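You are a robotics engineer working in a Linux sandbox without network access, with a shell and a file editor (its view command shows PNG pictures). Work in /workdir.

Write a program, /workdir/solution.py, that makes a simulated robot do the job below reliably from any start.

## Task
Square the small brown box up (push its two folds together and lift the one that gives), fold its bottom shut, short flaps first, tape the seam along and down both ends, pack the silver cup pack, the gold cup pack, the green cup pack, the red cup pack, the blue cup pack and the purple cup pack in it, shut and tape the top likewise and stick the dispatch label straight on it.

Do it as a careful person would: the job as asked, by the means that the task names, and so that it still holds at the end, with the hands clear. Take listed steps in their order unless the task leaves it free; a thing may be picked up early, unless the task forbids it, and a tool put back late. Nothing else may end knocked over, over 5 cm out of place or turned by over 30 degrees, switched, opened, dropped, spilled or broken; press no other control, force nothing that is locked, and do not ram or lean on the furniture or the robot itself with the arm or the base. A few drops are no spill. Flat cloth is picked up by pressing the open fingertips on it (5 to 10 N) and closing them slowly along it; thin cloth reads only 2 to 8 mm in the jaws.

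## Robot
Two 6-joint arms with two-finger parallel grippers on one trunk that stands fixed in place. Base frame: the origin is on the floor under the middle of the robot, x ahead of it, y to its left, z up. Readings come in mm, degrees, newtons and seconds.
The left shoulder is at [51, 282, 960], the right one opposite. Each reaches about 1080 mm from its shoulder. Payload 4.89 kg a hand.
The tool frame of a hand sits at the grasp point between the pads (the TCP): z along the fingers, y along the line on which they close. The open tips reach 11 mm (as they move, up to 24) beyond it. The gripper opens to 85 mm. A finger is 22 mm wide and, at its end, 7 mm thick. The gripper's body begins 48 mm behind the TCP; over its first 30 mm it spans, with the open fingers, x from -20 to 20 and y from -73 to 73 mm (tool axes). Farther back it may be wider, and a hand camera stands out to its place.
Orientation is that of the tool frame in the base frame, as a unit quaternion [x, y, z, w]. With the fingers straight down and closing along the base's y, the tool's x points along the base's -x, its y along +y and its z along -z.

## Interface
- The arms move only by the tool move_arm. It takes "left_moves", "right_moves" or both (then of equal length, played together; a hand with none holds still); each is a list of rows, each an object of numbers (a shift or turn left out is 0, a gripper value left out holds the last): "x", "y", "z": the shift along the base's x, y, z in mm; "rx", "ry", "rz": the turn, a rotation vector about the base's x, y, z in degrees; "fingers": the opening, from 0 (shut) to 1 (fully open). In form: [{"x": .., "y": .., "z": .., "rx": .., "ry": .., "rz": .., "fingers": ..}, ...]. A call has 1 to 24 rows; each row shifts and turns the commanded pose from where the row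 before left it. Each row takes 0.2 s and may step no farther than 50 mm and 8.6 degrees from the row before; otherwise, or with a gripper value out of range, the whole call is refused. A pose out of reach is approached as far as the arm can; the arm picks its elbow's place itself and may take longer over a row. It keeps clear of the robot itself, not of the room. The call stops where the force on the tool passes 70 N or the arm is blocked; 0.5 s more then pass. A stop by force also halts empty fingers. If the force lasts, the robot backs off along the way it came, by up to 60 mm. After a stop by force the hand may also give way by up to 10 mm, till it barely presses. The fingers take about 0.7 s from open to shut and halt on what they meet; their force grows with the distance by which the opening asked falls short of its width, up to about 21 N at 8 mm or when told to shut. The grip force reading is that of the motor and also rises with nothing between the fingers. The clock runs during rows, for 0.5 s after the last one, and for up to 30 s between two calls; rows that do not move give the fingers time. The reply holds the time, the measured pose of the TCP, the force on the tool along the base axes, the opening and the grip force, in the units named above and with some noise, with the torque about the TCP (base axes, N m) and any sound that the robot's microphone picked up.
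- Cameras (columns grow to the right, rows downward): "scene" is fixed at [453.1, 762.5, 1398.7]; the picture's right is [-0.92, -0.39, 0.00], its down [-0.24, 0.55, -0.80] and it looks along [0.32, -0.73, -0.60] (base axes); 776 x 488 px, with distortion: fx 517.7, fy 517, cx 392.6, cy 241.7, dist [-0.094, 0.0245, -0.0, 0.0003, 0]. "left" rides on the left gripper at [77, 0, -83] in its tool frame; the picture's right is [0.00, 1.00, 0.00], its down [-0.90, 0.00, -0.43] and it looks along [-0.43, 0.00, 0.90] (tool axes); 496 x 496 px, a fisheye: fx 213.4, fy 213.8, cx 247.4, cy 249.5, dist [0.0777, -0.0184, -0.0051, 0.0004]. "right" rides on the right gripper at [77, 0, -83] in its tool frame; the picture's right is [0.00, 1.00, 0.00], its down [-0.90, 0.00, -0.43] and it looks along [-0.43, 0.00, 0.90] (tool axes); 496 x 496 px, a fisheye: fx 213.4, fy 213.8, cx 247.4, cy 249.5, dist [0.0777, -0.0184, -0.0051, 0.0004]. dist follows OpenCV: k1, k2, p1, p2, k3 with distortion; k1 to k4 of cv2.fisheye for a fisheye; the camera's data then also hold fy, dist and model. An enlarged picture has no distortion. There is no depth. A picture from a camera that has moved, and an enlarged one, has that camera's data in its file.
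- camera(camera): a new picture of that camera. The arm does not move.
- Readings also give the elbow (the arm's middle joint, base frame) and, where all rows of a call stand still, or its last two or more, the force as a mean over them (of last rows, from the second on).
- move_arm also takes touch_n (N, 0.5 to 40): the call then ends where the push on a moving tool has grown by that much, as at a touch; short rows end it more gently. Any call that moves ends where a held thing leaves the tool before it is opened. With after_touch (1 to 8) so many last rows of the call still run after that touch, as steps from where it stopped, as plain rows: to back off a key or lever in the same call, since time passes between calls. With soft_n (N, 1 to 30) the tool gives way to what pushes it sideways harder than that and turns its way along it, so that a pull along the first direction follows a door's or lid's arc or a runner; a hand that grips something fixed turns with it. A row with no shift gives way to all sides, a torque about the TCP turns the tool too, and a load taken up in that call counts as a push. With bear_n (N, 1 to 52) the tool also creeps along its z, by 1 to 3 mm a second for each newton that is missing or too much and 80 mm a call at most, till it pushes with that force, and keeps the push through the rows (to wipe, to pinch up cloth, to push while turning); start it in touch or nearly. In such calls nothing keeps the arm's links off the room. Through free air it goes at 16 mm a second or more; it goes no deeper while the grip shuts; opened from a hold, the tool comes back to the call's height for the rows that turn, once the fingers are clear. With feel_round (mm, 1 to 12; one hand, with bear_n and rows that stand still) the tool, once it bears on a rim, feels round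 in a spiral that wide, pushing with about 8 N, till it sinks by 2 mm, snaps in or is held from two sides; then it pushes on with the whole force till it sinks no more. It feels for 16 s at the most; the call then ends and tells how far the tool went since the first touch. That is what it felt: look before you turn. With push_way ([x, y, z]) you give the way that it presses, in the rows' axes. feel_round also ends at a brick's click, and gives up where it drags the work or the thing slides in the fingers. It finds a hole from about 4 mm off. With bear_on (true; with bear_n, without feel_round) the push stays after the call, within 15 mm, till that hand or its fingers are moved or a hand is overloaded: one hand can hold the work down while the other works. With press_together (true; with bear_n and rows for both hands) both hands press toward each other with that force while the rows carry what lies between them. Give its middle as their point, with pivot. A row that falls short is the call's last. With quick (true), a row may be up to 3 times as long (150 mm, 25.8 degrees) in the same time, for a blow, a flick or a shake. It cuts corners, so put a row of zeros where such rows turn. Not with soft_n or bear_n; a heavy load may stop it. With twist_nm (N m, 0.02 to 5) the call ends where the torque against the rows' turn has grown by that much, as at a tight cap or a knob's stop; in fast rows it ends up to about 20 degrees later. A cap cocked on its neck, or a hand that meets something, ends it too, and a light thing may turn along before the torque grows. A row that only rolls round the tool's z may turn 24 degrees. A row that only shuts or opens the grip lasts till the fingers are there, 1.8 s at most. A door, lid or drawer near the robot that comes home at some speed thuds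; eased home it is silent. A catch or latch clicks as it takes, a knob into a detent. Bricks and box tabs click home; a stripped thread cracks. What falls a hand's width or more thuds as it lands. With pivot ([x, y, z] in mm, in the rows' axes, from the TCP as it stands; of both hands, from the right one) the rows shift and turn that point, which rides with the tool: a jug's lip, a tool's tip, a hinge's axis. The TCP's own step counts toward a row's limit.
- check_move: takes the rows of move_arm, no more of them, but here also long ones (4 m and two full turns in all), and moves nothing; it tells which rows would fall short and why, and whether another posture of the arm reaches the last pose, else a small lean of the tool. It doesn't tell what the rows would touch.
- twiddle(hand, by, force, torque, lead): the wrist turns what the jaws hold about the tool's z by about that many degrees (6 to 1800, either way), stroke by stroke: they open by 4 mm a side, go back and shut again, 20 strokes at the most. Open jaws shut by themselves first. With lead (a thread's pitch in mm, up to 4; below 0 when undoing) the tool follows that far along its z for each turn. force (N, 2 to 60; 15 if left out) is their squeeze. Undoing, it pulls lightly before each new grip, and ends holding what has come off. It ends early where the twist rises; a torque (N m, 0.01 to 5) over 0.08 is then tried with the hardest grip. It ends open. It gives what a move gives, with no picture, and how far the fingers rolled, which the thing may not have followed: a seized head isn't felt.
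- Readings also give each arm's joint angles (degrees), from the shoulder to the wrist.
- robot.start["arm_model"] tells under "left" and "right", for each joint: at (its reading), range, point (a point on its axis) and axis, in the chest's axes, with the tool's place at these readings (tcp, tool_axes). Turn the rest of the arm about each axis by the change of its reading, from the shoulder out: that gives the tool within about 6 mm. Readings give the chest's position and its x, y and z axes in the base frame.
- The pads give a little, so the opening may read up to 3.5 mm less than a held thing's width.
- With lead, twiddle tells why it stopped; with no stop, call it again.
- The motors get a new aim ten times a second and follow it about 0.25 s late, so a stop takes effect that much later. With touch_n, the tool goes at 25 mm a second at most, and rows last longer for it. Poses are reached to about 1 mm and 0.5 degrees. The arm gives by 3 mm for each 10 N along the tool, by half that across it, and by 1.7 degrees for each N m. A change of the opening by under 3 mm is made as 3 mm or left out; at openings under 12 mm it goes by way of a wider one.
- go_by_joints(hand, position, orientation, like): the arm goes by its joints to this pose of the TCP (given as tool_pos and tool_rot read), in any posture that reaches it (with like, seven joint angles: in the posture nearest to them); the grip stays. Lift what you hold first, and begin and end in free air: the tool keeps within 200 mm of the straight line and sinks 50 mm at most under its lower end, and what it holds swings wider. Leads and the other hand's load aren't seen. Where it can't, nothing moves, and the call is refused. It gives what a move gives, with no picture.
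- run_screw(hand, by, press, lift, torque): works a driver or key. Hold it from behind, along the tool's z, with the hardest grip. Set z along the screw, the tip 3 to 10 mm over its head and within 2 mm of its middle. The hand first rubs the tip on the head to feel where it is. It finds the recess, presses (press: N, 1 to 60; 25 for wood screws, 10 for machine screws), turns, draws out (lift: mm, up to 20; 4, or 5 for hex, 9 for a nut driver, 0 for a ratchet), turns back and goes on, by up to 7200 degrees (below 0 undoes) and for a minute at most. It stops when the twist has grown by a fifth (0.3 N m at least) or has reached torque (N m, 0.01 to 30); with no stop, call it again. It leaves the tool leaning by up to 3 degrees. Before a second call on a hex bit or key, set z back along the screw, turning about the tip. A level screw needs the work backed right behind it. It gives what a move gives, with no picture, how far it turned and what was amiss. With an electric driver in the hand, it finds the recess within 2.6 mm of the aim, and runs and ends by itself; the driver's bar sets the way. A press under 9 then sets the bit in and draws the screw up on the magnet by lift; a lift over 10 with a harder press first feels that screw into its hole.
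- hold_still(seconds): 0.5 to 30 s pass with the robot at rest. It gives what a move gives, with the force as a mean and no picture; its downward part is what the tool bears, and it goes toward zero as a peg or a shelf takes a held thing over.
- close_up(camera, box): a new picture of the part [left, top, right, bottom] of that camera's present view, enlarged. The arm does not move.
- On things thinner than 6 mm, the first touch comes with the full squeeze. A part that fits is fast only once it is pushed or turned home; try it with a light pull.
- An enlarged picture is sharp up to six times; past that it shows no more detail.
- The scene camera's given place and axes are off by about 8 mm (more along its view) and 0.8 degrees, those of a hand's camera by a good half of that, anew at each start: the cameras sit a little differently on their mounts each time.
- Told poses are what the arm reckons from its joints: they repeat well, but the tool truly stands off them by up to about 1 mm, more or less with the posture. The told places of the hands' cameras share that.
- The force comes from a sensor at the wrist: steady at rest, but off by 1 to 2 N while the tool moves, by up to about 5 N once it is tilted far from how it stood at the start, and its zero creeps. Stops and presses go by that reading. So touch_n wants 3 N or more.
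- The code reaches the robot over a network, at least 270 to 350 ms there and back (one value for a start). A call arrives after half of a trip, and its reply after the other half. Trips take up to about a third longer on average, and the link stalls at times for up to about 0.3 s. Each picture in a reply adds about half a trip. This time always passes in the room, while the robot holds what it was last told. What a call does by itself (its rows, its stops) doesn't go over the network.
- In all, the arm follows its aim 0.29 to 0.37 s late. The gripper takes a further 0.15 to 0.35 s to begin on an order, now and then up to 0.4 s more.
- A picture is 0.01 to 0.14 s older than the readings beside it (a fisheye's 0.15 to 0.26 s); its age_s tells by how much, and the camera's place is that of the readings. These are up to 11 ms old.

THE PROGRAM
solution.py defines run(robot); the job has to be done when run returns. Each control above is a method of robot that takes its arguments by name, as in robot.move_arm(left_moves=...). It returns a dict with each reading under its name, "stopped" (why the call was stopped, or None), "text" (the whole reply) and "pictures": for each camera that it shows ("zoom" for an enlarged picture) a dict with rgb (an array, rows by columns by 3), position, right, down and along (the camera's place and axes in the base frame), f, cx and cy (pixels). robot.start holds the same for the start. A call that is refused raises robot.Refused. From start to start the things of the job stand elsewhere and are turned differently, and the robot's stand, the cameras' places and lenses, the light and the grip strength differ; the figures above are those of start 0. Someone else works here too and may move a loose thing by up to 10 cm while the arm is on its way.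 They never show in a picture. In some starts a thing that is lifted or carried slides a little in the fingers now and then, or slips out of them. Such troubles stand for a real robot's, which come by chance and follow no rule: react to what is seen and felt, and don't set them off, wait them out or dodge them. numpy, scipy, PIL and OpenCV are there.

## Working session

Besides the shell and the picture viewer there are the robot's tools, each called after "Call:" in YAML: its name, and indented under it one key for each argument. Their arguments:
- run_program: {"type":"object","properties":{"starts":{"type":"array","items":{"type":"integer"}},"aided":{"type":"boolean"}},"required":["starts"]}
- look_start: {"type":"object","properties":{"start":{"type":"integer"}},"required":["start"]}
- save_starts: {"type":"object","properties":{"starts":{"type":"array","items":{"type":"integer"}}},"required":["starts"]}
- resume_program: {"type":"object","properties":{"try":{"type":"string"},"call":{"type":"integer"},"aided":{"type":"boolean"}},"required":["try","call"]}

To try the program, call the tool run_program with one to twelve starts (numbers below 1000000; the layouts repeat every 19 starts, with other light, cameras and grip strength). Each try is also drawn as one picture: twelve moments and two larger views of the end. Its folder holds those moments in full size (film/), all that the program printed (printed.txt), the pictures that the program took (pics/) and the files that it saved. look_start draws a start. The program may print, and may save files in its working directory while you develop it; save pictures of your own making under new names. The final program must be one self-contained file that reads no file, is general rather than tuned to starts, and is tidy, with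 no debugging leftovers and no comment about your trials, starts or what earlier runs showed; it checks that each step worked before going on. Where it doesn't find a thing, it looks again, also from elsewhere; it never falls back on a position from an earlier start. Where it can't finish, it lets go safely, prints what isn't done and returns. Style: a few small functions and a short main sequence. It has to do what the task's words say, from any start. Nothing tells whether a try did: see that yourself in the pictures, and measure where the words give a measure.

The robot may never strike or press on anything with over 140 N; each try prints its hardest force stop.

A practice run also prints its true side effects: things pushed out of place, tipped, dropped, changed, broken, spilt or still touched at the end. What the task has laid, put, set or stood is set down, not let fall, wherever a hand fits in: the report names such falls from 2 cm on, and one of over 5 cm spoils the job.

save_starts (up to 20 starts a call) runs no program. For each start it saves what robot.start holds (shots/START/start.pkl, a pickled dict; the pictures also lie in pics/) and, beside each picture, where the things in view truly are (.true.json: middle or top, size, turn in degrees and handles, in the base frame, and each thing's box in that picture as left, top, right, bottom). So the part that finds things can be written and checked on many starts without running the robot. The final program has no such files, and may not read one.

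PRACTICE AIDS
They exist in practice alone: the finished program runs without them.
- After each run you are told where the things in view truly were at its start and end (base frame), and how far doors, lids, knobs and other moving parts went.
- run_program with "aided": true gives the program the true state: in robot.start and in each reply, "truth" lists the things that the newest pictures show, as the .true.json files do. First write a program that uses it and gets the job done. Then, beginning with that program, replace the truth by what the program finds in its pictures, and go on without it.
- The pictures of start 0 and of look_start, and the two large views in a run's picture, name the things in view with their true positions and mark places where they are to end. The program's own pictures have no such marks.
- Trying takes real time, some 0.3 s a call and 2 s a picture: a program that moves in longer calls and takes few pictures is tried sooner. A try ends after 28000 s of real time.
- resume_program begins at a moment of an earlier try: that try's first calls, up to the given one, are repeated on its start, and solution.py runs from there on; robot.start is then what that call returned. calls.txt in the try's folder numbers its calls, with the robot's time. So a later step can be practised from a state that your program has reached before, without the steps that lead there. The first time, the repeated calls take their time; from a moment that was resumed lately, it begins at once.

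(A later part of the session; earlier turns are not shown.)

```bash
cd /workdir/dev; sed -n 451,880p d_steps.py; cat e_main.py
```

```text
        arms.move(left=[withdrawn(arms.aim["left"], 110)])
    else:
        lay_gun_over(arms, place)


def seam_taped(arms, box):
    """Looks whether there is tape, which is less blue than the card, all along the seam and down both ends."""
    def taped(view, stops):
        across = np.array([[box.at(u, n, z) for n in range(-48, 49, 3)] for u, z in stops])
        blue = view.sample(view.tint[..., 1], view.pixels(view.local(across)))
        contrast = np.c_[blue[:, :5], blue[:, -5:]].mean(1) - blue[:, 12:-12].mean(1)
        log("   tape", (contrast * 100).round())  # dev
        return not (contrast < 0.06).any()

    far, near = ([(end * 120, CARD)] + [(end * (HALF_LONG + CARD), z) for z in (-12, -30, -48)] for end in (1, -1))
    arms.move(left=[(box.at(195, 20, 45), box.hand(20, 20, 10), 1.0)])
    left, right = arms.views(*HANDS)
    arms.home("left")
    return taped(left, far) and taped(right, near + [(u, CARD) for u in range(-105, 106, 15)])


def tape_seam(arms, bench):
    """The right hand holds the flaps down meanwhile. A strip that has a gap is gone over again."""
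    place, arms.heard = None, []
    for _ in range(8):
        gun, seat = grasp_gun(arms), Seat(arms)
        place = place or gun
        try:
            bring_gun(arms, bench.box, gun, seat)
            roll_tape(arms, bench.box, seat)
        except Slip:
            log("   SLIP")  # dev
            continue
        finally:
            put_gun_back(arms, bench.box, place, seat.held)
        require(arms.heard[-1] == "snap", "the tape is not cut")
        bench.box = find_standing_box(arms, bench.box, CARD, "the tape does not hold the flaps")
        if seam_taped(arms, bench.box):
            return
        steady_box(arms, bench.box)
    raise Trouble("the tape does not cover the seam")


# ---------------------------------------------------------------- turning the box over

def quarter_turn(arms, box, goal, heights, offset):
    """Clamps the long walls between the hands and rolls the box away by a quarter turn.

    heights tell how far it reaches below the middle of its walls, before and after; the hands are offset from there."""
    def clamp(share, gap=-5, lift=0):
        roll, at = 90 * share, box.toward(goal, share)
        middle = vec(*at.origin[:2], TABLE + heights[0] * cos(roll) + heights[1] * sin(roll) + lift)
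        R = at.R @ turn(Y, roll)
        poses = {}
        for side, out in zip(HANDS, (at.n, -at.n)):
            tool = axes(R @ vec(cos(28), 0, -sin(28)) * cos(28) - out * sin(28), out)
            poses[side] = tip_on(middle + R @ offset + out * (HALF_WIDE + CARD + gap), out, tool, 0.5)
        return poses

    start = clamp(0, 25)
    arms.both({h: (vec(*start[h][0][:2], 1000), clamp(0.5)[h][1], 0.5) for h in HANDS}, start)
    arms.both(clamp(0), step=5)
    note(arms, "clamped")  # dev
    arms.both(clamp(0, lift=10), step=5)
    arms.both(*[clamp(s, lift=10) for s in np.linspace(0, 1, 10)[1:]], step=20, swing=5)
    note(arms, "rolled")  # dev
    arms.both(clamp(1, lift=-1), step=3)
    arms.both(clamp(1, 25, -1), step=8)


def turn_over(arms, bench):
    """From standing on its top flaps to standing on its taped bottom."""
    bench.look_at_cups(arms)
    goal = bench.room_for_box(710, 130, UPRIGHT, 0, 32)
    on_end = Place(*bench.box.toward(goal, 0.5).origin, 0)
    quarter_turn(arms, bench.box, on_end, (WALL / 2 + FLAP + 1, HALF_LONG + CARD), vec(-10, 0, 20))
    truth(arms, "box", "scene")  # dev
    quarter_turn(arms, on_end, goal, (HALF_LONG + CARD, WALL / 2 + CARD), vec(-35, 0, 5))
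    arms.both({h: (arms.aim[h][0] + 170 * UP, goal.hand(way, way, 28), 0.5) for h, way in zip(HANDS, (90, -90))})
    bench.box = find_standing_box(arms, goal, FLAP, "the box does not stand on its bottom")


# ---------------------------------------------------------------- packing

# Places (u, n, and the hand's azimuth and least lean) that leave the far third of the box free for its short flap.
SLOTS = ((-16, 0, 360, 10), (12, 51, 270, 15), (12, -51, 90, 15), (-83, 0, 360, 10), (-55, 51, 270, 15), (-55, -51, 90, 15))
CUP_GRIP = CUP_HIGH - 14
OVER_FLAPS = UPRIGHT + FLAP + CUP_GRIP + 30
BESIDE_BOX = (vec(710, -70, OVER_FLAPS), hand(215, 215, 10), 0.9)
RIM_WAY = 260


def cup_grasp(foot, camera, lean, opening=0.9):
    return foot + CUP_GRIP * UP, hand(camera, camera, lean), opening


def over_flaps(pose):
    return within_reach("right", at_height(pose, OVER_FLAPS))


def hand_room(bench, pose, lift=80):
    """The least room round the right hand and wrist, up to 15 mm; less also where they cannot be lifted from there."""
    position, R, opening = pose
    fingers = [block([-11, 0, 11], vec(-1, 1) * (42.5 * opening + out), [z]) for out, z in ((8, 17), (8, -10), (20, -32))]
    knuckles = block([-20, 20], np.linspace(-1, 1, 5) * (62 + 11 * opening), [-48, -78])
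    body = [radius * heading(a) - back * UP for a in range(0, 360, 45) for radius, back in ((52, 85), (44, 130), (44, 170))]
    joint = np.outer((80, 120, 160), axes(R[:, 2], to_shoulder("right", pose) * (1, 1, 0))[:, 0] @ R) - 200 * UP
    points = position + np.vstack([*fingers, knuckles, body, joint, block([60, 100], [-25, 25], [-76, -110])]) @ R.T
    return min(bench.room(points, bench.in_box(position), position).min(), 3 * (points[:, 2].min() - bench.floor(position)),
               15 - 3 * overreach("right", raised(pose, lift)))


def free_way(bench, foot, liked, least):
    """The azimuth and lean of the hand that leave it most room at the pack, near the liked azimuth."""
    return max(product(range(95, 326, 10), (least, 20)),
               key=lambda way: hand_room(bench, cup_grasp(foot, *way)) - abs(way[0] - liked) / 50 - way[1] / 5)


def holds_cup(arms):
    """Fingers that a slip has jolted apart take a moment to settle."""
    for _ in range(3):
        arms.rest()
        if arms.read("right", "grip_force") > 1:
            return True
    return False


def squeeze_cup(arms, width):
    """Gently, for the cups are thin. Tells whether there is a pack between the fingers; if not, they open again."""
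    opening = arms.aim["right"][2]
    arms.grip((width - 6) / 85, "right")
    held = holds_cup(arms)
    note(arms, "cup gripped, force %s" % arms.reply["right_grip_force"], ["right"])  # dev
    if not held:
        arms.grip(opening, "right")
    return held


def carry_cup(arms, poses, step):
    """Tells whether the pack is still in the hand; if not, the fingers open."""
    opening = arms.aim["right"][2]
    lost = arms.move(right=[opened(pose, opening) for pose in poses], step=step, lost=lambda: not holds_cup(arms))
    if lost:
        arms.grip(opening + 13 / 85, "right")
    return not lost


def set_down(arms, pose):
    """Feels for the floor, as the pack may have slid down in the fingers, and opens them as the pose says."""
    arms.move(right=[opened(raised(pose, -6), arms.aim["right"][2])], step=3, touch=4)
    note(arms, "set %.0f" % (arms.aim["right"][0] - pose[0])[2], ["right"])  # dev
    arms.grip(pose[2], "right")
    arms.rest()


def grasp_cup(arms, foot, way):
    """Goes down to the pack in stages, seeing that it is still there, and grips it. Tells whether it was."""
    for height in (110, 50):
        arms.move(right=[within_reach("right", raised(cup_grasp(foot, *way), height))])
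        expected, (shown, foot) = foot, rim_shown(arms.views("right")[0], foot, 10)
        log("   close", foot, round(shown, 2), true_off(arms, foot))  # dev
        if shown < 0.5:
            return False
    arms.move(right=[cup_grasp((foot + expected) / 2, *way)], step=12)
    log("   way", way)  # dev
    return squeeze_cup(arms, CUP_WIDE)


def low_way(bench, grasp, way, camera):
    """As low as the other things allow to a spot beside the box, where the hand turns to the camera's azimuth."""
    def poses(u, aside, height):
        start, end = grasp[0] + (height - CUP_GRIP) * UP, bench.box.at(u, -aside, TABLE - UPRIGHT + height)
        return ([within_reach("right", cup_grasp(foot, *way, grasp[2])) for foot in np.linspace(start, end, 9)]
                + [cup_grasp(end, azimuth, way[1], grasp[2]) for azimuth in np.linspace(way[0], camera, 4)[1:]])

    def merit(spot):
        feet = np.array([pose[0] - CUP_GRIP * UP for pose in poses(*spot)])
        room = min(10, bench.room(feet).min() - CUP_WIDE / 2, *[hand_room(bench, pose, 0) for pose in poses(*spot)])
        return room - spot[2] / 15 - np.linalg.norm(np.subtract(spot[:2], (60, 150))) / 30

    best = max(product(range(-30, 91, 30), (155, 185, 215, 245), (20, 100)), key=merit)
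    log("   low way", best, round(merit(best), 1))  # dev
    return [poses(*best)[i] for i in (0, 8, 9, 10, 11)]


def stow_cup(arms, route, place):
    """Carries the gripped pack along the route and into the box, and sets it down. Tells whether it stands there."""
    high = [raised(route[-1], 100), over_flaps(route[-1]), over_flaps(place), raised(place, 110), raised(place, 33)]
    high = [within_reach("right", pose) for pose in high]
    if not (carry_cup(arms, route[:1], 12) and carry_cup(arms, route[1:], 20) and carry_cup(arms, high, 45)):
        return False
    set_down(arms, place)
    arms.move(right=[raised(place, 50)], step=25)
    stands, _ = rim_shown(arms.views("right")[0], place[0] - CUP_GRIP * UP, 8)
    log("   stands", round(stands, 2), true_sag(arms))  # dev
    return stands > 0.55


def slot_pose(bench, u, n, camera, lean):
    """The hand's pose at the slot, moved a little if something is in the way there, and the room that it then has."""
    def pose(du, dn):
        return cup_grasp(bench.box.at(u + du, n + dn, BOX_FLOOR - UPRIGHT), bench.box.yaw + camera, lean, (CUP_WIDE + 7) / 85)

    def room(shift):
        return min(0, bench.room(pose(*shift)[0], True) - CUP_WIDE / 2 - 2, hand_room(bench, pose(*shift), 0) + 4)

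    best = max(product(range(-21, min(22, 16 - u), 3), range(-15, 16, 3)), key=lambda shift: room(shift) - np.hypot(*shift) / 9)
    return pose(*best), room(best)


def pack_cup(arms, bench, colour):
    """Packs it into the first slot that has room and that the hand reaches. Tells whether that worked."""
    def choice(u, n, camera, lean):
        way = free_way(bench, foot, camera, lean)
        place, room = slot_pose(bench, u, n, camera, way[1])
        return (room < -2, overreach("right", at_height(place, OVER_FLAPS)) > 33), way, place, camera

    foot = bench.cups.pop(colour)
    (crowded, _), way, place, camera = min((choice(*slot) for slot in SLOTS), key=lambda c: c[0])
    require(not crowded, "a fallen cup pack leaves no room in the box")
    log("   slot", (place[0] - bench.box.origin) @ bench.box.R, camera)  # dev
    packed = grasp_cup(arms, foot, way) and stow_cup(arms, low_way(bench, arms.aim["right"], way, camera), place)
    arms.move(right=[within_reach("right", raised(arms.aim["right"], 40)), over_flaps(arms.aim["right"]), BESIDE_BOX])
    if packed:
        bench.packed[colour] = place[0] - CUP_GRIP * UP
    return packed


def look_down_on(arms, point):
    arms.move(right=[within_reach("right", (vec(point[0], point[1] - 77, OVER_FLAPS - 20), hand(95), 0.9))])
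    return arms.views("right")


def find_strays(arms, bench, guesses, count):
    """Looks down on the likeliest of the guesses, till so many of them have proved to be packs."""
    for _ in range(count + 4):
        if guesses and len(bench.strays) < count:
            guess = max(guesses, key=lambda s: s.score)
            found = locate_strays(look_down_on(arms, guess.origin), bench, guess.origin, (25, 25))
            stray = max(found, key=lambda s: s.score)
            log("   stray", guess.origin, round(guess.score, 2), "->", stray.origin, stray.yaw, stray.lies, round(stray.score, 2))  # dev
            truth(arms, "cup pack")  # dev
            if stray.score > 0.66 and (bench.in_box(stray.origin) or stray_way(bench, stray)):
                bench.strays.append(stray)
            guesses = [other for other in guesses if not other.near(guess, 45, 360)]
    bench.strays.sort(key=lambda s: not bench.in_box(s.origin))


def take_stock(arms, bench):
    """Sees which packs stand in their slots and on the table, and where the others have got to."""
    before, bench.box = bench.box, find_standing_box(arms, bench.box, FLAP, "the box does not stand open", ["right"])
    inside = look_down_on(arms, bench.box.origin)
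    seen = {colour: rim_shown(inside[0], bench.box.at(*(foot - before.origin) @ before.R), 12)
            for colour, foot in bench.packed.items()}
    bench.packed = {colour: foot for colour, (shown, foot) in seen.items() if shown > 0.6}
    bench.cups, bench.strays, missing = {}, [], [colour for colour in CUP_TINTS if colour not in bench.packed]
    if missing:
        beside = list(look_from(arms, "right", CUP_LOOKS))
        bench.cups = locate_cups(beside, missing)
        arms.move(right=[BESIDE_BOX])
    log("   stock", list(bench.packed), list(bench.cups)); truth(arms, "cup pack")  # dev
    if len(bench.cups) < len(missing):
        guesses = (locate_strays(inside, bench, bench.box.origin, (110, 70))
                   + locate_strays(beside, bench, vec(790, -125, TABLE), (200, 195)))
        find_strays(arms, bench, guesses, len(missing) - len(bench.cups))
    arms.move(right=[BESIDE_BOX])


def stray_grasp(middle, camera, lean, roll, width):
    return middle + 4 * UP, hand(camera, camera, lean) @ turn(X, roll), min(1, (width + 14) / 85)


def way_down(bench, grasp):
    """From over the flaps to just over the grasp; into the box, upright through its middle."""
    entry = within_reach("right", raised(grasp, 110))
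    if bench.in_box(grasp[0]):
        entry = bench.box.at(z=50), axes(-UP, grasp[1][:, 0]), grasp[2]
    return [over_flaps(entry), entry, raised(grasp, 55)]


def stray_way(bench, stray):
    """The values for stray_grasp that leave the hand most room, if any do. A pack that lies may be taken by its ends."""
    def room(way):
        return hand_room(bench, stray_grasp(stray.origin, *way), 55)

    ways = []
    for angle, lean in product(range(0, 360, 90 if stray.lies else 15), range(-25, 26, 5)):
        by_ends = stray.lies and angle % 180
        rolls = (0,) if not stray.lies else (-8, 0, 8) if by_ends else range(-15, 16, 5)
        ways += [((stray.yaw + angle - 75) % 360 + 75, lean, roll, CUP_HIGH if by_ends else CUP_WIDE) for roll in rolls]
    best = max((way for way in ways if way[0] <= 350), key=lambda way: room(way) - (abs(way[1]) + abs(way[2]) + way[3]) / 10)
    log("   stray way", best, round(room(best), 1))  # dev
    return best if room(best) > -9 else None


def lodged(bench, stray):
    """Whether a pack is clearly seen in the near part of the box, where it may stay, and the hand cannot get at it."""
    near = bench.in_box(stray.origin) and (stray.origin - bench.box.origin) @ bench.box.u < 15
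    return near and stray.score > 0.78 and not stray_way(bench, stray)


def clear_stray(arms, bench, stray):
    """Puts it on a free part of the table; one that lies, with its rim toward RIM_WAY. Gives it there, or None."""
    def merit(goal):
        room = hand_room(bench, stray_grasp(goal.origin, camera, *way[1:])) + min(50, bench.room(goal.origin))
        return room - np.linalg.norm(goal.origin[:2] - (740, -170)) / 10

    way = stray_way(bench, stray)
    require(way, "the hand has no room at a fallen cup pack")
    bench.strays.remove(stray)
    grasp = stray_grasp(stray.origin, *way)
    camera = (way[0] - stray.yaw + RIM_WAY - 75) % 360 + 75 if stray.lies else 180
    spots = product(range(660, 841, 20), range(-260, -79 if bench.cups else -159, 20))
    goal = max((Stray(x, y, TABLE, RIM_WAY, stray.lies) for x, y in spots), key=merit)
    there = stray_grasp(goal.origin, camera, *way[1:])
    halfway = at_height(stray_grasp(goal.origin, (way[0] + camera) / 2, 0, 0, way[3]), OVER_FLAPS - 50)
    down = way_down(bench, grasp)
    arms.move(right=down[:2])
    require(not arms.move(right=down[2:], step=5, swing=3, touch=10), "the way to a fallen cup pack is barred")
    arms.move(right=[grasp], step=5, touch=8)
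    if squeeze_cup(arms, way[3]) and carry_cup(arms, [*down[::-1], halfway, raised(there, 100), raised(there, 25)], 25):
        set_down(arms, there)
        arms.move(right=[withdrawn(arms.aim["right"], 70)], step=20)
        return goal
    arms.move(right=[raised(arms.aim["right"], 55), over_flaps(arms.aim["right"])], step=25)


def tip_stray(arms, stray):
    """Turns the pack by a quarter, so that one with its rim toward RIM_WAY comes to stand."""
    def leaning(middle, lean):
        return middle, hand(RIM_WAY - 180, RIM_WAY, lean), 0.9

    grasp, after = leaning(stray.origin, 55), Stray(*stray.origin[:2], TABLE, 0, not stray.lies)
    arms.move(right=[at_height(arms.aim["right"], TABLE + 160), (stray.origin + 130 * UP, hand(200), 0.9),
                     leaning(stray.origin + 130 * UP, 0), raised(grasp, 80), raised(grasp, 45)])
    arms.move(right=[grasp], step=5, touch=8)
    if squeeze_cup(arms, CUP_WIDE) and carry_cup(arms, [leaning(stray.origin + 30 * UP, lean) for lean in (55, -35)], 12):
        set_down(arms, leaning(after.origin, -35))
    arms.move(right=[withdrawn(arms.aim["right"], 70)], step=20)


def pack(arms, bench):
    """Packs that have fallen are taken out of the box at once, and stood up when the others are out of the way."""
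    arms.move(left=[GUN_LOOKS[0]], right=[BESIDE_BOX])
    loose = []
    for _ in range(24):
        if loose and (bench.in_box(loose[0].origin) or not bench.cups):
            stray = clear_stray(arms, bench, loose[0])
            if stray and not bench.cups:
                tip_stray(arms, stray)
        elif bench.cups and pack_cup(arms, bench, min(bench.cups, key=list(CUP_TINTS).index)) and bench.cups:
            continue
        take_stock(arms, bench)
        loose = [stray for stray in bench.strays if not lodged(bench, stray)]
        if not (loose or bench.cups):
            break
    require(len(bench.packed) + len(bench.strays) - len(loose) == len(CUP_TINTS), "a cup pack is missing from the box")


# ---------------------------------------------------------------- labelling

def pinch(place, skew, u, z, pitch, opening=0.0):
    """The fingers one above the other, their tips at (u, z), pointing along u but for the skew, and down by the pitch."""
    R = turn(place.n, pitch) @ axes(heading(place.yaw + skew), heading(place.yaw + skew - 90))
    return tip_at(place.at(u - 8 * sin(skew), 0, z), R, opening)


def take_label(arms):
    """By the end that stands out from the feeder, aslant where the arm does not reach it straight. Gives the skew."""
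    label = find_label(arms)
    truth(arms, "label")  # dev
    skew = next((s for s in (0, 10, 20) if np.linalg.norm(to_shoulder("right", pinch(label, s, -40, 4, 28))) < 805), 30)
    at = partial(pinch, label, skew)
    arms.move(right=[at(-120, 130, 35, 0.35), at(-80, 20, 28, 0.35)])
    arms.move(right=[at(-40, 2, 28, 0.35)], step=8)
    arms.grip(0, "right")
    note(arms, "label pinched %d" % skew, ["right"])  # dev
    arms.move(right=[at(-40, 12, 28), at(-45, 30, 28)], step=4)
    arms.move(right=[at(-100, 90, 28), at(-150, 160, 25)], step=15)
    return skew


def lay_label(arms, spot, at):
    """Lowers the drooping label till its far end sticks, and presses it on from end to end.

    Its glue clings to the right hand's finger too, so the left hand holds it down while that lets go."""
    def dab(u, z):
        return tip_at(spot.at(u, 0, z), spot.hand(0), 0.6)

    def press(*us):
        for u in us:
            arms.move(left=[at_height(arms.aim["left"], dab(u, 13)[0][2])], step=12)
            arms.move(left=[dab(u, 13), dab(u, -7)], step=6)
            arms.rest()
            note(arms, "dab")  # dev

    arms.move(right=[at(-25, 70, 20)], step=8)
    arms.move(right=[at(-27, 55, 20), at(-35, 39, 26), at(-39, 25, 32), at(-40, 18, 36)], step=3)
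    arms.move(left=[shifted(dab(40, 115), 90 * spot.n), dab(40, 65), dab(40, 25)])
    press(42, 18)
    arms.move(right=[at(-36, 24, 36)], step=3)
    arms.grip(0.18, "right")
    for u in (-42, -50, -60): arms.move(right=[at(u, 24 + (-36 - u) * 0.23, 36, 0.18)], step=3); note(arms, "pull")  # dev
    arms.move(right=[at(-75, 33, 36, 0.18)], step=3)
    note(arms, "pull")  # dev
    arms.move(right=[at(-150, 65, 30, 0.18)], step=20)
    press(-6, -28, -48)
    arms.home("right")
    arms.rise(120, "left")


def label_box(arms, bench):
    spot = Place(*bench.box.at(0, 40), bench.box.yaw)
    overlook = facing(spot.at(20, 130, 190), spot.origin, spot.yaw + 110)
    for _ in range(3):
        at = partial(pinch, spot, take_label(arms))
        arms.move(right=[at(-25, 105, 20)], left=[overlook], step=25, swing=5)
        view = arms.views("left")[0]
        hanging = view.pixels(view.local(level_grid(spot.at(5, 20, 83), (10, 10), 2)))
        log("   hanging", np.median(view.sample(view.channel("brown"), hanging))); truth(arms, "label")  # dev
        if np.median(view.sample(view.channel("brown"), hanging)) < -0.1:
            lay_label(arms, spot, at)
            break
    arms.move(left=[overlook])
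    stuck = locate(arms.views("left"), [LABEL], "white", Place(*spot.at(z=5), spot.yaw), (40, 40), 20)
    truth(arms, "label")  # dev
    box = find_standing_box(arms, bench.box, CARD, "the box is not shut")
    require(stuck and stuck.near(Place(*box.at(0, 40), box.yaw), 25, 5), "the label is not straight on the box")


# ---------------------------------------------------------------- the job

STEPS = (("square the box up", square_up), ("stand it bottom up", stand_up), ("fold the bottom shut", fold_bottom),
         ("tape the bottom", tape_seam), ("turn the box over", turn_over), ("pack the cup packs", pack),
         ("fold the top shut", fold_top), ("tape the top", tape_seam), ("stick the label on", label_box))


def let_go(arms):
    """Lowers what the hands hold till it rests, opens them and takes them away from the work."""
    arms.aim = {h: opened(arms.pose(h), arms.aim[h][2]) for h in HANDS}
    for side in (h for h in HANDS if arms.holds[h]):
        with suppress(Trouble, arms.robot.Refused):
            arms.move(step=5, touch=5, **{side: [at_height(arms.aim[side], TABLE + 30)]})
        arms.grip(0.8, side)
    with suppress(Trouble, arms.robot.Refused):
        arms.home(*HANDS)


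def run(robot):
    arms, todo = Arms(robot), list(STEPS)
    arms.robot = Tap(robot)  # dev
    try:
        bench = resumed(arms, todo) or Bench(arms)  # dev: bench = Bench(arms)
        while todo:
            begin(arms, bench, todo)  # dev
            todo[0][1](arms, bench)
            todo.pop(0)
    except (Trouble, robot.Refused) as trouble:
        log("TROUBLE", trouble); truth(arms, "box", "scene")  # dev
        let_go(arms)
        print(f"Stopped, because {trouble}. Not done: {', '.join(name for name, _ in todo)}.")
```

```bash
cd /workdir/runs/081_start144; sed -n 286,297p calls.txt | cut -c1-330; grep -n -E "slot|low way|way \(|cup gripped|stock|stray" log.txt | head -40 | cut -c1-220
```

```text
286 604.4 s hold_still
287 604.7 s camera
288 606.9 s move_arm
289 608.7 s move_arm
290 610.0 s hold_still
291 611.7 s move_arm
292 616.2 s move_arm
293 619.2 s move_arm
294 620.5 s hold_still
295 621.9 s hold_still
296 623.2 s hold_still
297 624.9 s move_arm
98:   slot [-16.   0. -43.] 360
101:   way (325, 10)
102:cup gripped, force 3.8 #233 t=495 | r e[-0.8 -0.9  1.2] F[0.9,-0.4,1.6] w47.6
103:   low way (60, 185, 20) 7.5
107:   slot [ 12.  51. -43.] 270
110:   way (275, 15)
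111:cup gripped, force 3.6 #252 t=533 | r e[-0.3  0.2 -0.1] F[0.9,-0.4,2.3] w48.0
112:   low way (60, 155, 20) 8.5
116:   slot [ 12. -51. -43.] 90
119:   way (95, 15)
120:cup gripped, force 4.3 #271 t=571 | r e[-0.2  0.   1. ] F[-1.0,0.7,0.3] w48.0
121:   low way (60, 245, 20) 5.5
125:   slot [-83.   0. -43.] 360
128:   way (325, 10)
129:cup gripped, force 3.5 #290 t=610 | r e[-0.1  0.5  0.6] F[0.9,0.0,1.2] w48.0
130:   low way (60, 185, 20) 7.5
138:   stock ['silver', 'gold', 'green'] ['blue', 'purple']
145:   stray [991.  51. 766.] 0.6 -> [999.  58. 766.] 90 True 0.83
152:   stray way (180, 25, -8, 68.0) -116.4
153:   stray [ 922. -304.  766.] 0.55 -> [ 944. -295.  766.] 180 True 0.48
160:   stray [1007.  -90.  766.] 0.47 -> [1010.  -43.  766.] 180 True 0.48
167:   stray [623.4 184.3 780. ] 0.4 -> [621.4 180.3 780. ] 0 False 0.42
173:   stray [679.4 204.3 772. ] 0.19 -> [682.4 204.3 772. ] 340 True 0.41
180:   slot [-83.   0. -43.] 360
183:   way (315, 10)
184:cup gripped, force 3.9 #339 t=709 | r e[0.2 0.5 0.3] F[1.0,-0.1,1.6] w48.0
185:   low way (60, 185, 20) 7.5
189:   slot [-55.  51. -43.] 270
192:   way (265, 15)
193:cup gripped, force 3.1 #358 t=749 | r e[-0.6  0.3  1. ] F[0.6,-0.4,2.9] w47.6
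194:   low way (60, 155, 20) 8.5
200:   stock ['silver', 'gold', 'green', 'blue'] ['purple']
206:   stray [992.  49. 766.] 0.6 -> [999.  30. 766.] 270 True 0.86
213:   stray way (180, 25, -8, 68.0) -78.2
214:   stray [996. -38. 766.] 0.5 -> [1004.  -33.  766.] 80 True 0.51
220:   stray [660.  -9. 766.] 0.48 -> [662.  11. 766.] 180 True 0.48
227:   stray [1006.  -91.  766.] 0.47 -> [1009.  -40.  766.] 20 True 0.47
233:   stray [705.  -9. 766.] 0.46 -> [708.  11. 766.] 350 True 0.39
240:   slot [-55.  51. -43.] 270
243:   way (265, 15)
```

```bash
cd /workdir/dev; cat b_eyes.py c_find.py
```

```text
# ---------------------------------------------------------------- seeing

CARD_TINT = vec(0.17, -0.38)


class View:
    """A hand camera's picture. Its tint is the logarithm of red and of blue over green."""

    def __init__(self, picture, side, mount, cast):
        self.picture, self.side, self.mount = picture, side, mount
        logs = np.log(cv2.GaussianBlur(np.asarray(picture["rgb"], np.float32), (0, 0), 0.7) + 8)
        self.light = logs.mean(2)
        self.tint = logs[..., ::2] - logs[..., 1:2] - cast.astype(np.float32)
        rows, columns = np.indices(self.light.shape)
        self.clear = (np.hypot(rows - picture["cy"], columns - picture["cx"]) < 240) & (rows < 385)

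    def channel(self, colour):
        """Above zero where the picture has that colour."""
        red, blue = self.tint[..., 0], self.tint[..., 1]
        if colour == "white":
            return (self.light - np.maximum(cv2.dilate(self.light, np.ones((31, 31))), 4.7) + 0.3) / 2
        return {"brown": red - blue - 0.38, "red": red + blue / 2 - 0.35}[colour]

    def local(self, points, mount=None):
        """From the base frame to the camera's, with the error of its mount (shift, turn) taken out."""
        mount = self.mount if mount is None else mount
        told = np.array([self.picture[k] for k in ("right", "down", "along")])
        return ((points - self.picture["position"]) @ told.T - mount[:3]) @ Rotation.from_rotvec(mount[3:], degrees=True).as_matrix()

    def pixels(self, local):
        p, off = self.picture, np.hypot(local[..., 0], local[..., 1]) + 1e-9
        angle = np.arctan2(off, local[..., 2])
        scale = angle * np.polyval([*p["dist"][::-1], 1], angle ** 2) / off
        return local[..., :2] * scale[..., None] * vec(p["f"], p["fy"]) + vec(p["cx"], p["cy"])

    def sample(self, image, pixels):
        """The image at these pixels; NaN where the camera does not see."""
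        image = np.where(self.clear.reshape(*self.clear.shape, *[1] * (image.ndim - 2)), image, np.nan)
        return cv2.remap(image.astype(np.float32), pixels.astype(np.float32), None, cv2.INTER_LINEAR, borderValue=[np.nan] * 4)

    def outline(self, corners):
        """Points round the outline of a convex solid, as blends of its corners, with the outward ways in the picture."""
        flat = corners @ axes(unit(corners).mean(0), X)
        ring = cv2.convexHull((flat[:, :2] / flat[:, 2:]).astype(np.float32), returnPoints=False)[:, 0]
        ends, blends, onward = np.eye(len(corners)), [], []
        for a, b in zip(ring, np.roll(ring, -1)):
            count = max(1, int(np.linalg.norm(self.pixels(corners[a]) - self.pixels(corners[b])) / 4))
            mixes = [(count - i - 0.5) * ends[a] + (i + 0.5) * ends[b] for i in range(count)] / np.linalg.norm(corners, axis=1)
            blends += list(mixes / mixes.sum(1, keepdims=True))
            onward += [unit(corners[b] - corners[a])] * count
        points = np.array(blends) @ corners
        along = unit(self.pixels(points + onward) - self.pixels(points))
        return np.array(blends), np.column_stack([along[:, 1], -along[:, 0]])

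    def border(self, corners, colour, reach):
        """Where the colour ends within reach (pixels) of the outline, and how much of the outline is in view."""
        blends, outward = self.outline(corners)
        start, offsets = self.pixels(blends @ corners), np.arange(-reach - 3, reach + 3.1, 0.5)
        lines = self.sample(self.channel(colour), start[:, None] + offsets[:, None] * outward[:, None])
        inside = np.clip(0.5 + 8 * lines, 0, 1)
        fall = np.nan_to_num((lines[:, 4:-8] - lines[:, 8:-4]) * inside[:, :-12] * (1 - inside[:, 12:]))
        fall = np.maximum(fall, 0) * (1 - 0.5 * (offsets[6:-6] / reach) ** 2)
        peak = np.maximum(fall - 0.7 * fall.max(1, keepdims=True), 1e-9)
        peak *= abs(offsets[6:-6] - offsets[6:-6][fall.argmax(1), None]) < 2
        offset, found = peak @ offsets[6:-6] / peak.sum(1), fall.max(1) > 0.04
        seen = np.isfinite(lines[:, len(offsets) // 2]).sum()
        return blends[found], (start + offset[:, None] * outward)[found], outward[found], seen


def fit(views, model, start, spread, colour, reaches=(30, 20, 12, 6, 3, 3)):
    """Varies the values till the solids of model(view, values) fill the colour's patch in all views.

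    Gives the values and the share of the outline that lies on the patch's border."""
    start, spread, values = vec(*start), vec(*spread), vec(*start)
    for reach in reaches:
        borders = [[v.border(solid, colour, reach) for solid in model(v, values)] for v in views]

        def misses(trial):
            return np.concatenate([((v.pixels(blends @ solid) - pixels) * outward).sum(1)
                                   for v, found in zip(views, borders)
                                   for solid, (blends, pixels, outward, _) in zip(model(v, trial), found)])

        def costs(change):
            miss = misses(values + change) / (reach / 4)
            return np.r_[np.sign(miss) * np.sqrt(np.log1p(miss ** 2)) / 2, (values + change - start) / spread]

        values = values + least_squares(costs, 0 * values, x_scale=spread, max_nfev=15).x
    seen = sum(border[3] for found in borders for border in found)
    return values, (abs(misses(values)) < 2).sum() / max(seen, 30)


def level_grid(middle, half, step):
    """Points on the level plane through the middle: x grows with the column, y with the row."""
    xs, ys = np.meshgrid(*[np.arange(-h, h + 1, step) for h in half])
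    return middle + np.dstack([xs, ys, 0 * xs])


def placed(solid, x, y, z, yaw):
    return solid @ turn(UP, yaw).T + vec(x, y, z)


def search(view, solids, colour, middle, half, yaws, step=4):
    """The (x, y, yaw) near the middle at which the solids, seen from above, best match a patch of the colour."""
    size = int(np.abs(np.vstack(solids)[:, :2]).max() * 1.25 / step) + 6
    grid = level_grid(middle + np.vstack(solids)[:, 2].max() * UP, np.add(half, size * step), step)
    patch = view.sample(view.channel(colour), view.pixels(view.local(grid)))
    patch, best = np.nan_to_num(np.clip(8 * patch, -1, 1)), []
    for yaw in yaws:
        shape = np.zeros((2 * size + 1, 2 * size + 1), np.float32)
        for solid in solids:
            cv2.fillConvexPoly(shape, cv2.convexHull(np.int32(placed(solid, 0, 0, 0, yaw)[:, :2] / step + size + 0.5)), 1)
        band = cv2.dilate(shape, np.ones((9, 9))) - shape
        match = cv2.matchTemplate(patch, shape / shape.sum() - band / band.sum(), cv2.TM_CCORR)
        row, column = np.unravel_index(match.argmax(), match.shape)
        best.append((match.max(), *grid[row + size, column + size, :2], yaw))
    return max(best)[1:]


def locate(views, solids, colour, guess, half, swing, least=0.6):
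    """The place of a thing that lies within half (x, y) and swing (yaw) of the guess, or None."""
    z = guess.origin[2]
    rough = search(views[0], solids, colour, guess.origin, half, guess.yaw + np.arange(-swing, swing + 1, 5))
    (x, y, yaw), share = fit(views, lambda v, q: [v.local(placed(s, q[0], q[1], z, q[2])) for s in solids],
                             rough, (50, 50, 20), colour, (12, 6, 3, 3))
    log("   locate", colour, vec(x, y, yaw), round(share, 2))  # dev
    return Place(x, y, z, yaw) if share > least else None


def block(us, ns, zs):
    return np.array([(u, n, z) for u in us for n in ns for z in zs], float)


def rounded_block(low, high, radius):
    insets = [(0, 1, 1), (1, 0, 1), (1, 1, 0), (0.3, 0.3, 1), (0.3, 1, 0.3), (1, 0.3, 0.3)]
    return np.vstack([block(*zip(low + radius * vec(*inset), high - radius * vec(*inset))) for inset in insets])


FLAT_BOX = np.vstack([block([-218], [-141.5, 141.5], [0, 14]), block([218], [-141.5, 141.5], [0, 4])])
HANDLE = rounded_block(vec(-59, -10.7, -18), vec(72.5, 10.7, 15), 5)
HUB = np.array([vec(130.3, 26.8, 23) + 36.7 * heading(a) for a in range(0, 360, 15)])
LABEL = block([-59.5, 59.5], [-46.5, 46.5], [-2])


def lying_shape(wall_angle):
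    bottom = block([-HALF_LONG - 2, HALF_LONG + 2], [-141, 141], [0])
    return np.vstack([bottom, bottom + vec(-180 * cos(wall_angle), 0, 180 * sin(wall_angle) + 2 * CARD)])


def standing_shape(height):
    return block([-HALF_LONG - 2, HALF_LONG + 2], [-HALF_WIDE - CARD, HALF_WIDE + CARD], [0, height])


def locate_box(views, shape, guess, size):
    """The place of the box with this shape near the guess, and the size that fits it, or (None, None)."""
    for shift in (0, 0), (70, 0), (-70, 0), (0, 70), (0, -70):
        start = (*(guess.origin[:2] + shift), guess.yaw, size)
        (x, y, yaw, seen), share = fit(views, lambda v, q: [v.local(placed(shape(q[3]), q[0], q[1], TABLE, q[2]))],
                                       start, (50, 50, 20, 30), "brown")
        log("   box", shape.__name__, vec(x, y, yaw, seen), round(share, 2))  # dev
        if share > 0.5:
            return Place(x, y, guess.origin[2], yaw), seen
    return None, None


def locate_handle(views, G):
    """The place of the tape gun's handle if the gun stands on its roll, with axes G but for its yaw; else None."""
    z, handle = TABLE + 55 - (G @ vec(130, 27, 0))[2], HANDLE @ G.T
    grid = level_grid(vec(740, 520, z), (200, 220), 4)
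    red = np.min([v.sample(v.channel("red"), v.pixels(v.local(grid))) for v in views], 0)
    _, middle = peak(cv2.blur(np.nan_to_num(red), (5, 5)), grid)
    for swing in (0, 35, -35):
        (x, y, yaw), share = fit(views, lambda v, q: [v.local(placed(handle, q[0], q[1], z, q[2]))],
                                 (*middle[:2], swing), (50, 50, 20), "red")
        log("   handle", vec(x, y, yaw), round(share, 2))  # dev
        if share > 0.62:
            return Place(x, y, z, yaw)


CUP_TINTS = {"silver": (-0.09, -0.12), "gold": (0.07, -0.44), "green": (-0.33, -0.37),
             "red": (0.36, -0.16), "blue": (-0.21, 0.15), "purple": (0.10, 0.19)}
RIM_HIGH, WAIST_HIGH = 63, 48
# A cup pack's outline from above, as (x, y, azimuth that it faces there): standing, and lying with its rim toward x.
STANDING = [(25 * cos(a), 25 * sin(a), a) for a in range(0, 360, 10)]
LYING = ([(x, y, 90) for x in range(-18, 31, 6) for y in (-26, 26)] + [(34, y, 0) for y in range(-18, 19, 9)]
         + [(-34, y, 0) for y in (-10, 0, 10)] + [(-28, 21, 130), (-25, 23.5, 130), (-28, -21, 50), (-25, -23.5, 50)])


def edges_on(view, grid):
    """For every ten degrees of azimuth, how clearly the points of a level 1 mm grid lie on an edge that faces there."""
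    top = view.sample(np.dstack([3 * view.tint, view.light]), view.pixels(view.local(grid)))
    slopes = [np.nan_to_num(cv2.Sobel(cv2.GaussianBlur(top, (0, 0), 1), -1, *way) / 8) for way in ((1, 0), (0, 1))]
    steep = [np.linalg.norm(float(cos(a)) * slopes[0] + float(sin(a)) * slopes[1], axis=2) for a in range(0, 180, 10)]
    return [np.tanh((steep[i] - steep[i - 9]) / 0.05) for i in range(18)]


def outline_shown(edges, outline, yaw=0):
    """How much of the outline shows round each point of the grid."""
    offsets = placed(np.array(outline), 0, 0, yaw, yaw)
    return np.mean([cv2.warpAffine(edges[round(way / 10) % 18], np.array([[1, 0, -x], [0, 1, -y]]), edges[0].shape[::-1])
                    for x, y, way in offsets], 0)


def peak(scores, grid):
    return scores.max(), grid[np.unravel_index(scores.argmax(), scores.shape)]


def rim_shown(view, foot, within):
    """How well a pack is seen to stand within so many mm of the foot, and where."""
    grid = level_grid(foot + RIM_HIGH * UP, (30 + within, 30 + within), 1)
    return peak(outline_shown(edges_on(view, grid), STANDING)[30:-30, 30:-30], level_grid(foot, (within, within), 1))


def agreed(scores):
    """What the two best views say, give or take 3 mm."""
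    return np.sort([cv2.dilate(score, np.ones((7, 7))) + score / 99 for score in scores], 0)[-2:].mean(0)


def tints_on(view, grid):
    """The mean tint within 22 mm of the points of a level 1 mm grid."""
    disc = cv2.circle(np.zeros((45, 45), np.float32), (22, 22), 22, 1, -1)
    return cv2.filter2D(np.nan_to_num(view.sample(view.tint, view.pixels(view.local(grid)))), -1, disc / disc.sum())


def locate_cups(views, colours):
    """The feet of those cup packs that stand upright on the table."""
    grid, feet = level_grid(vec(800, -130, TABLE + RIM_HIGH), (300, 260), 1), {}
    rims, tints = [outline_shown(edges_on(v, grid), STANDING) for v in views], [tints_on(v, grid) for v in views]
    for colour in colours:
        score, top = peak(agreed(rims - 3 * np.linalg.norm(np.subtract(tints, CUP_TINTS[colour]), axis=3)), grid)
        log("   cup", colour, top, round(score, 2))  # dev
        if score > 0.52:
            feet[colour] = top - RIM_HIGH * UP
    return feet


class Stray(Place):
    """The middle of a pack that has fallen. It lies with its rim toward the yaw, or stands on either end."""

    def __init__(self, x, y, floor, yaw, lies, score=1):
        super().__init__(x, y, floor + (CUP_WIDE if lies else CUP_HIGH) / 2, yaw)
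        self.lies, self.score = lies, score


def locate_strays(views, bench, middle, half):
    """What looks like fallen packs of any colour near the middle, in the box or beside it, where there is room for one.

    The straight edges of card look like those of a lying pack, so card's colour counts against that."""
    found, floor = [], bench.floor(middle)
    for lies, outline, height in ((True, LYING, CUP_WIDE / 2), (False, STANDING, WAIST_HIGH)):
        grid = level_grid(vec(*middle[:2], floor + height), np.add(half, 40), 1)
        edges, free = [edges_on(view, grid) for view in views], bench.room(grid, bench.in_box(middle)) > 16
        card = lies * np.maximum(0, np.min([tints_on(view, grid) @ (1, -1) for view in views], 0) - 0.4)
        for yaw in range(0, 360, 10) if lies else [0]:
            score, (x, y, _) = peak((agreed([outline_shown(e, outline, yaw) for e in edges]) - 2 * card) * free, grid)
            found.append(Stray(x, y, floor, yaw, lies, score))
    return found


# ---------------------------------------------------------------- finding the things

FLAT_AREA, GUN_AREA, LABEL_AREA = Place(750, 200, TABLE, 90), Place(720, 590, TABLE + 29, -10), Place(1000, -120, TABLE + 75, 0)
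GUN_LOOKS = [facing(vec(*at), vec(790, 570, TABLE), camera)
             for *at, camera in ((690, 560, 1040, 180), (650, 660, 1080, 200), (720, 460, 1080, 150))]
LABEL_LOOKS = [facing(vec(*at), LABEL_AREA.origin, camera)
               for *at, camera in ((830, -140, 1000, 180), (780, -220, 1040, 220), (780, -60, 1040, 160))]
CUP_LOOKS = [facing(vec(*at), vec(x, -150, TABLE), camera)
             for *at, x, camera in ((700, -160, 1030, 760, 200), (820, -170, 1020, 900, 180), (740, -200, 1030, 790, 270))]
FLAT_LOOKS = {side: [facing(vec(*at), FLAT_AREA.origin, camera) for *at, camera in looks] for side, looks in (
    ("left", ((740, 300, 1030, 90), (680, 260, 1030, 180), (760, 220, 1030, 270))),
    ("right", ((660, -20, 1020, 120), (620, 20, 1020, 210), (640, 80, 1020, 300))))}


def look_from(arms, side, poses):
    for pose in poses:
        arms.move(**{side: [pose]})
        yield arms.views(side)[0]


def learn_cast(arms, views, points):
    """Takes each camera's colour cast from those of the points that are browner than most, which lie on the card."""
    for side in HANDS:
        own = [v for v in views if v.side == side]
        tints = np.vstack([v.sample(v.tint, v.pixels(v.local(points))).reshape(-1, 2) for v in own])
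        brown = tints @ (1, -1)
        more = np.median(tints[brown > np.nanpercentile(brown, 80) - 0.1], 0) - CARD_TINT
        arms.cast[side] = arms.cast[side] + more
        for view in own:
            view.tint -= more.astype(np.float32)


def calibrate(arms):
    """Sees the flat box from all round with each hand, and so learns how the cameras sit and how they tint."""
    for _ in range(3):
        arms.home(*HANDS)
        views = list(look_from(arms, "right", FLAT_LOOKS["right"]))
        arms.home("right")
        views += look_from(arms, "left", FLAT_LOOKS["left"])
        arms.home("left")
        learn_cast(arms, views, level_grid(FLAT_AREA.origin, (150, 200), 10))
        rough = search(views[4], [FLAT_BOX], "brown", FLAT_AREA.origin, (170, 220), range(50, 131, 5))
        found, share = fit(views, lambda v, q: [v.local(placed(FLAT_BOX, q[0], q[1], TABLE, q[2]),
                                                        q[3:9] if v.side == "left" else q[9:])],
                           (*rough, *[0] * 12), (100, 100, 30) + (4, 4, 4, 0.4, 0.4, 0.4) * 2, "brown")
        log("   calibrated", found, round(share, 2))  # dev
        if share > 0.75:
            break
    require(share > 0.75, "the flat box is not to be seen")
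    arms.mount = {"left": found[3:9], "right": found[9:]}


def look_for(arms, side, looks, *how):
    """Locates a thing from the first of the looks that shows it."""
    return next(filter(None, (locate([view], *how) for view in look_from(arms, side, looks))), None)


def find_thing(arms, side, looks, name, *how):
    place = look_for(arms, side, looks, *how)
    require(place, f"the {name} is not to be seen")
    return place


def find_flat_box(arms):
    return find_thing(arms, "left", [FLAT_LOOKS["left"][1], HOME["left"]], "flat box",
                      [FLAT_BOX], "brown", FLAT_AREA, (170, 220), 40)


def find_gun(arms):
    return find_thing(arms, "left", GUN_LOOKS, "tape gun", [HANDLE, HUB], "red", GUN_AREA, (200, 220), 60)


def find_label(arms):
    return find_thing(arms, "right", LABEL_LOOKS, "label", [LABEL], "white", LABEL_AREA, (130, 170), 50)


def find_box(arms, shape, guess, size, sides=HANDS):
    """Looks from the hands' waiting places and, failing that, from farther off."""
    for back in (0, 70):
        arms.home(*sides, back=back)
        box, seen = locate_box(arms.views(*sides), shape, guess, size)
        truth(arms, "box")  # dev
        if box:
            break
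    return box, seen


def find_standing_box(arms, guess, top, trouble, sides=HANDS):
    """The box, which has to reach up to top above its flaps' hinges."""
    height = guess.origin[2] - TABLE + top
    box, seen = find_box(arms, standing_shape, guess, height, sides)
    require(box and abs(seen - height) < 12, trouble)
    return box


class Bench:
    """Where the things are."""

    def __init__(self, arms):
        calibrate(arms)
        self.gun, self.label = find_gun(arms), find_label(arms)
        self.box, self.wall_angle, self.cups, self.packed, self.strays = None, None, {}, {}, []
        self.look_at_cups(arms)

    def look_at_cups(self, arms):
        """Someone may have moved one since the last look."""
        for height in (0, 50):
            seen = locate_cups(list(look_from(arms, "right", [raised(pose, height) for pose in CUP_LOOKS])), CUP_TINTS)
            self.cups.update(seen)
            if len(seen) == len(CUP_TINTS):
                break
        arms.home("right")

    def things(self):
        """Discs that cover the tape gun, the label's feeder and the cup packs."""
        gun = [(u, 0, 18) for u in (-45, -15, 15, 45)] + [(80, 10, 30), (129, 25, 58), (190, -15, 30), (235, -32, 18)]
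        feeder = [(u, n, 38) for u in (-3, 57) for n in (-30, 30)]
        cups = [(*foot[:2], CUP_WIDE / 2) for foot in (*self.cups.values(), *self.packed.values())]
        strays = [stray.discs([(-8, 0, 27), (12, 0, 29)]) for stray in self.strays]
        return np.vstack([self.gun.discs(gun), self.label.discs(feeder), *cups, *strays])

    def in_box(self, point):
        return self.box.outside(HALF_LONG, HALF_WIDE, point) < 0

    def floor(self, point):
        return BOX_FLOOR if self.in_box(point) else TABLE

    def room(self, points, in_box=False, taken=UP):
        """The level room round points in the open box or beside it, apart from a pack that is taken at that point."""
        walls = self.box.outside(HALF_LONG + 2, HALF_WIDE + 2, points) * (-1 if in_box else 1) - 2
        things = np.min([np.linalg.norm(points[..., :2] - (x, y), axis=-1) - radius for x, y, radius in self.things()
                         if np.linalg.norm(taken[:2] - (x, y)) > 14], 0)
        heights = points[..., 2] - TABLE
        return np.minimum(np.where(heights < WALL + FLAP + 10, walls, 99), np.where(heights < CUP_HIGH + 10, things, 99))

    def room_for_box(self, x, y, z, yaw, margin):
        """That place, or as far to the left of it as the cup packs make it necessary."""
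        places = [Place(x, y + shift, z, yaw) for shift in range(0, 61, 5)]
        return max(places, key=lambda place: min(margin, place.gap(HALF_LONG + CARD, HALF_WIDE + CARD, self.things())))
```

```bash
cd /workdir/runs/081_start144; sed -n 129,137p log.txt | cut -c1-420; ls | head -20; grep -h -A1 "left the tool" ../07[0-9]_*/log.txt ../081_*/log.txt | cut -c1-260 | head -40
```

```text
cup gripped, force 3.5 #290 t=610 | r e[-0.1  0.5  0.6] F[0.9,0.0,1.2] w48.0
   low way (60, 185, 20) 7.5
   ! #293 move_arm 619.2 heard: thud stopped in row 11 (right hand): the held thing left the tool; the commanded pose is now th
   ! #294 hold_still 620.5 heard: thud, thud
   box standing_shape [707.4 134.3  -0.2 187.9] 0.87
     T#301 btf=1 bw=90 ftf=1 lbf=91 ltf=0 lw=90 rtf=-0 | in None None | front [710.0, 223.0, 792.0] 0.0 90
   cup red [ 883. -288.  803.] -0.28
   cup blue [ 875. -216.  803.] 0.7
   cup purple [ 883. -288.  803.] 0.83
calls.txt
film
film.png
log.txt
pics
printed.txt
solution.py
state0.pkl
state1.pkl
state2.pkl
state3.pkl
state4.pkl
state5.pkl
   ! #48 move_arm 85.7 stopped in row 3 (left hand): the held thing left the tool; the commanded pose is now the 
   locate brown [717.1 198.   90.3] 1.0
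--
   ! #48 move_arm 85.6 stopped in row 3 (left hand): the held thing left the tool; the commanded pose is now the 
   locate brown [716.8 269.7  89.7] 1.0
--
   ! #204 move_arm 439.9 stopped in row 3 (left hand): the held thing left the tool; the commanded pose is now the 
     T#206 bbf=90 btf=1 bw=88 fbf=90 ftf=0 lbf=90 rbf=91 rw=92 | in None None | front [706.0, 245.0, 874.0] 91.0 88
--
   ! #226 move_arm 480.8 stopped in row 1 (right hand): the held thing left the tool; the commanded pose is now the
cup gripped, force 5.4 #228 t=483 | r e[ 0.  -0.1  0.2] F[0.1,-0.3,0.6] w47.3
--
   ! #265 move_arm 558.2 stopped in row 1 (right hand): the held thing left the tool; the commanded pose is now the
   ! #266 move_arm 560.0 stopped in row 1 (right hand): the held thing left the tool; the commanded pose is now the
   ! #267 move_arm 561.7 stopped in row 1 (right hand): the held thing left the tool; the commanded pose is now the
   ! #268 move_arm 563.3 stopped in row 1 (right hand): the held thing left the tool; the commanded pose is now the
   ! #269 move_arm 564.8 stopped in row 1 (right hand): the held thing left the tool; the commanded pose is now the
cup gripped, force 4.7 #271 t=567 | r e[0.  0.  0.2] F[1.2,0.2,-0.3] w47.6
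--
   ! #289 move_arm 607.0 stopped in row 1 (right hand): the held thing left the tool; the commanded pose is now the
   ! #290 move_arm 608.3 stopped in row 1 (right hand): the held thing left the tool; the commanded pose is now the
   ! #291 move_arm 610.3 stopped in row 1 (right hand): the held thing left the tool; the commanded pose is now the
cup gripped, force 3.9 #293 t=613 | r e[0. 0. 0.] F[-0.4,-0.1,-0.4] w47.3
--
   ! #330 move_arm 688.3 stopped in row 1 (right hand): the held thing left the tool; the commanded pose is now the
   ! #331 move_arm 689.6 stopped in row 1 (right hand): the held thing left the tool; the commanded pose is now the
   ! #332 move_arm 691.1 stopped in row 1 (right hand): the held thing left the tool; the commanded pose is now the
   ! #333 move_arm 692.6 stopped in row 1 (right hand): the held thing left the tool; the commanded pose is now the
   ! #334 move_arm 694.4 stopped in row 1 (right hand): the held thing left the tool; the commanded pose is now the
cup gripped, force 4.5 #336 t=697 | r e[0.  0.  0.1] F[1.2,0.9,-0.9] w46.8
--
   ! #472 move_arm 1004.7 stopped in row 2 (left hand): the held thing left the tool; the commanded pose is now the 
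dab #475 t=1010 | l e[0.7 0.1 8.7] F[-1.1,-0.2,18.9] w50.7 | r e[0.  0.  0.1] F[-1.2,-1.4,0.1] w0.5
--
   ! #483 move_arm 1025.0 stopped in row 2 (left hand): the held thing left the tool; the commanded pose is now the 
dab #486 t=1031 | l e[ 0.5 -0.2  8.9] F[-4.0,-0.4,19.3] w49.7 | r e[-0.5 -0.1  0.4] F[-2.9,-1.3,0.6] w16.1
--
   ! #490 move_arm 1038.8 stopped in row 2 (left hand): the held thing left the tool; the commanded pose is now the 
dab #493 t=1045 | l e[ 0.4 -0.8  8.8] F[-3.9,-0.2,18.9] w49.1 | r e[-0.5 -0.1  0.3] F[-2.7,-0.8,0.7] w16.1
--
```

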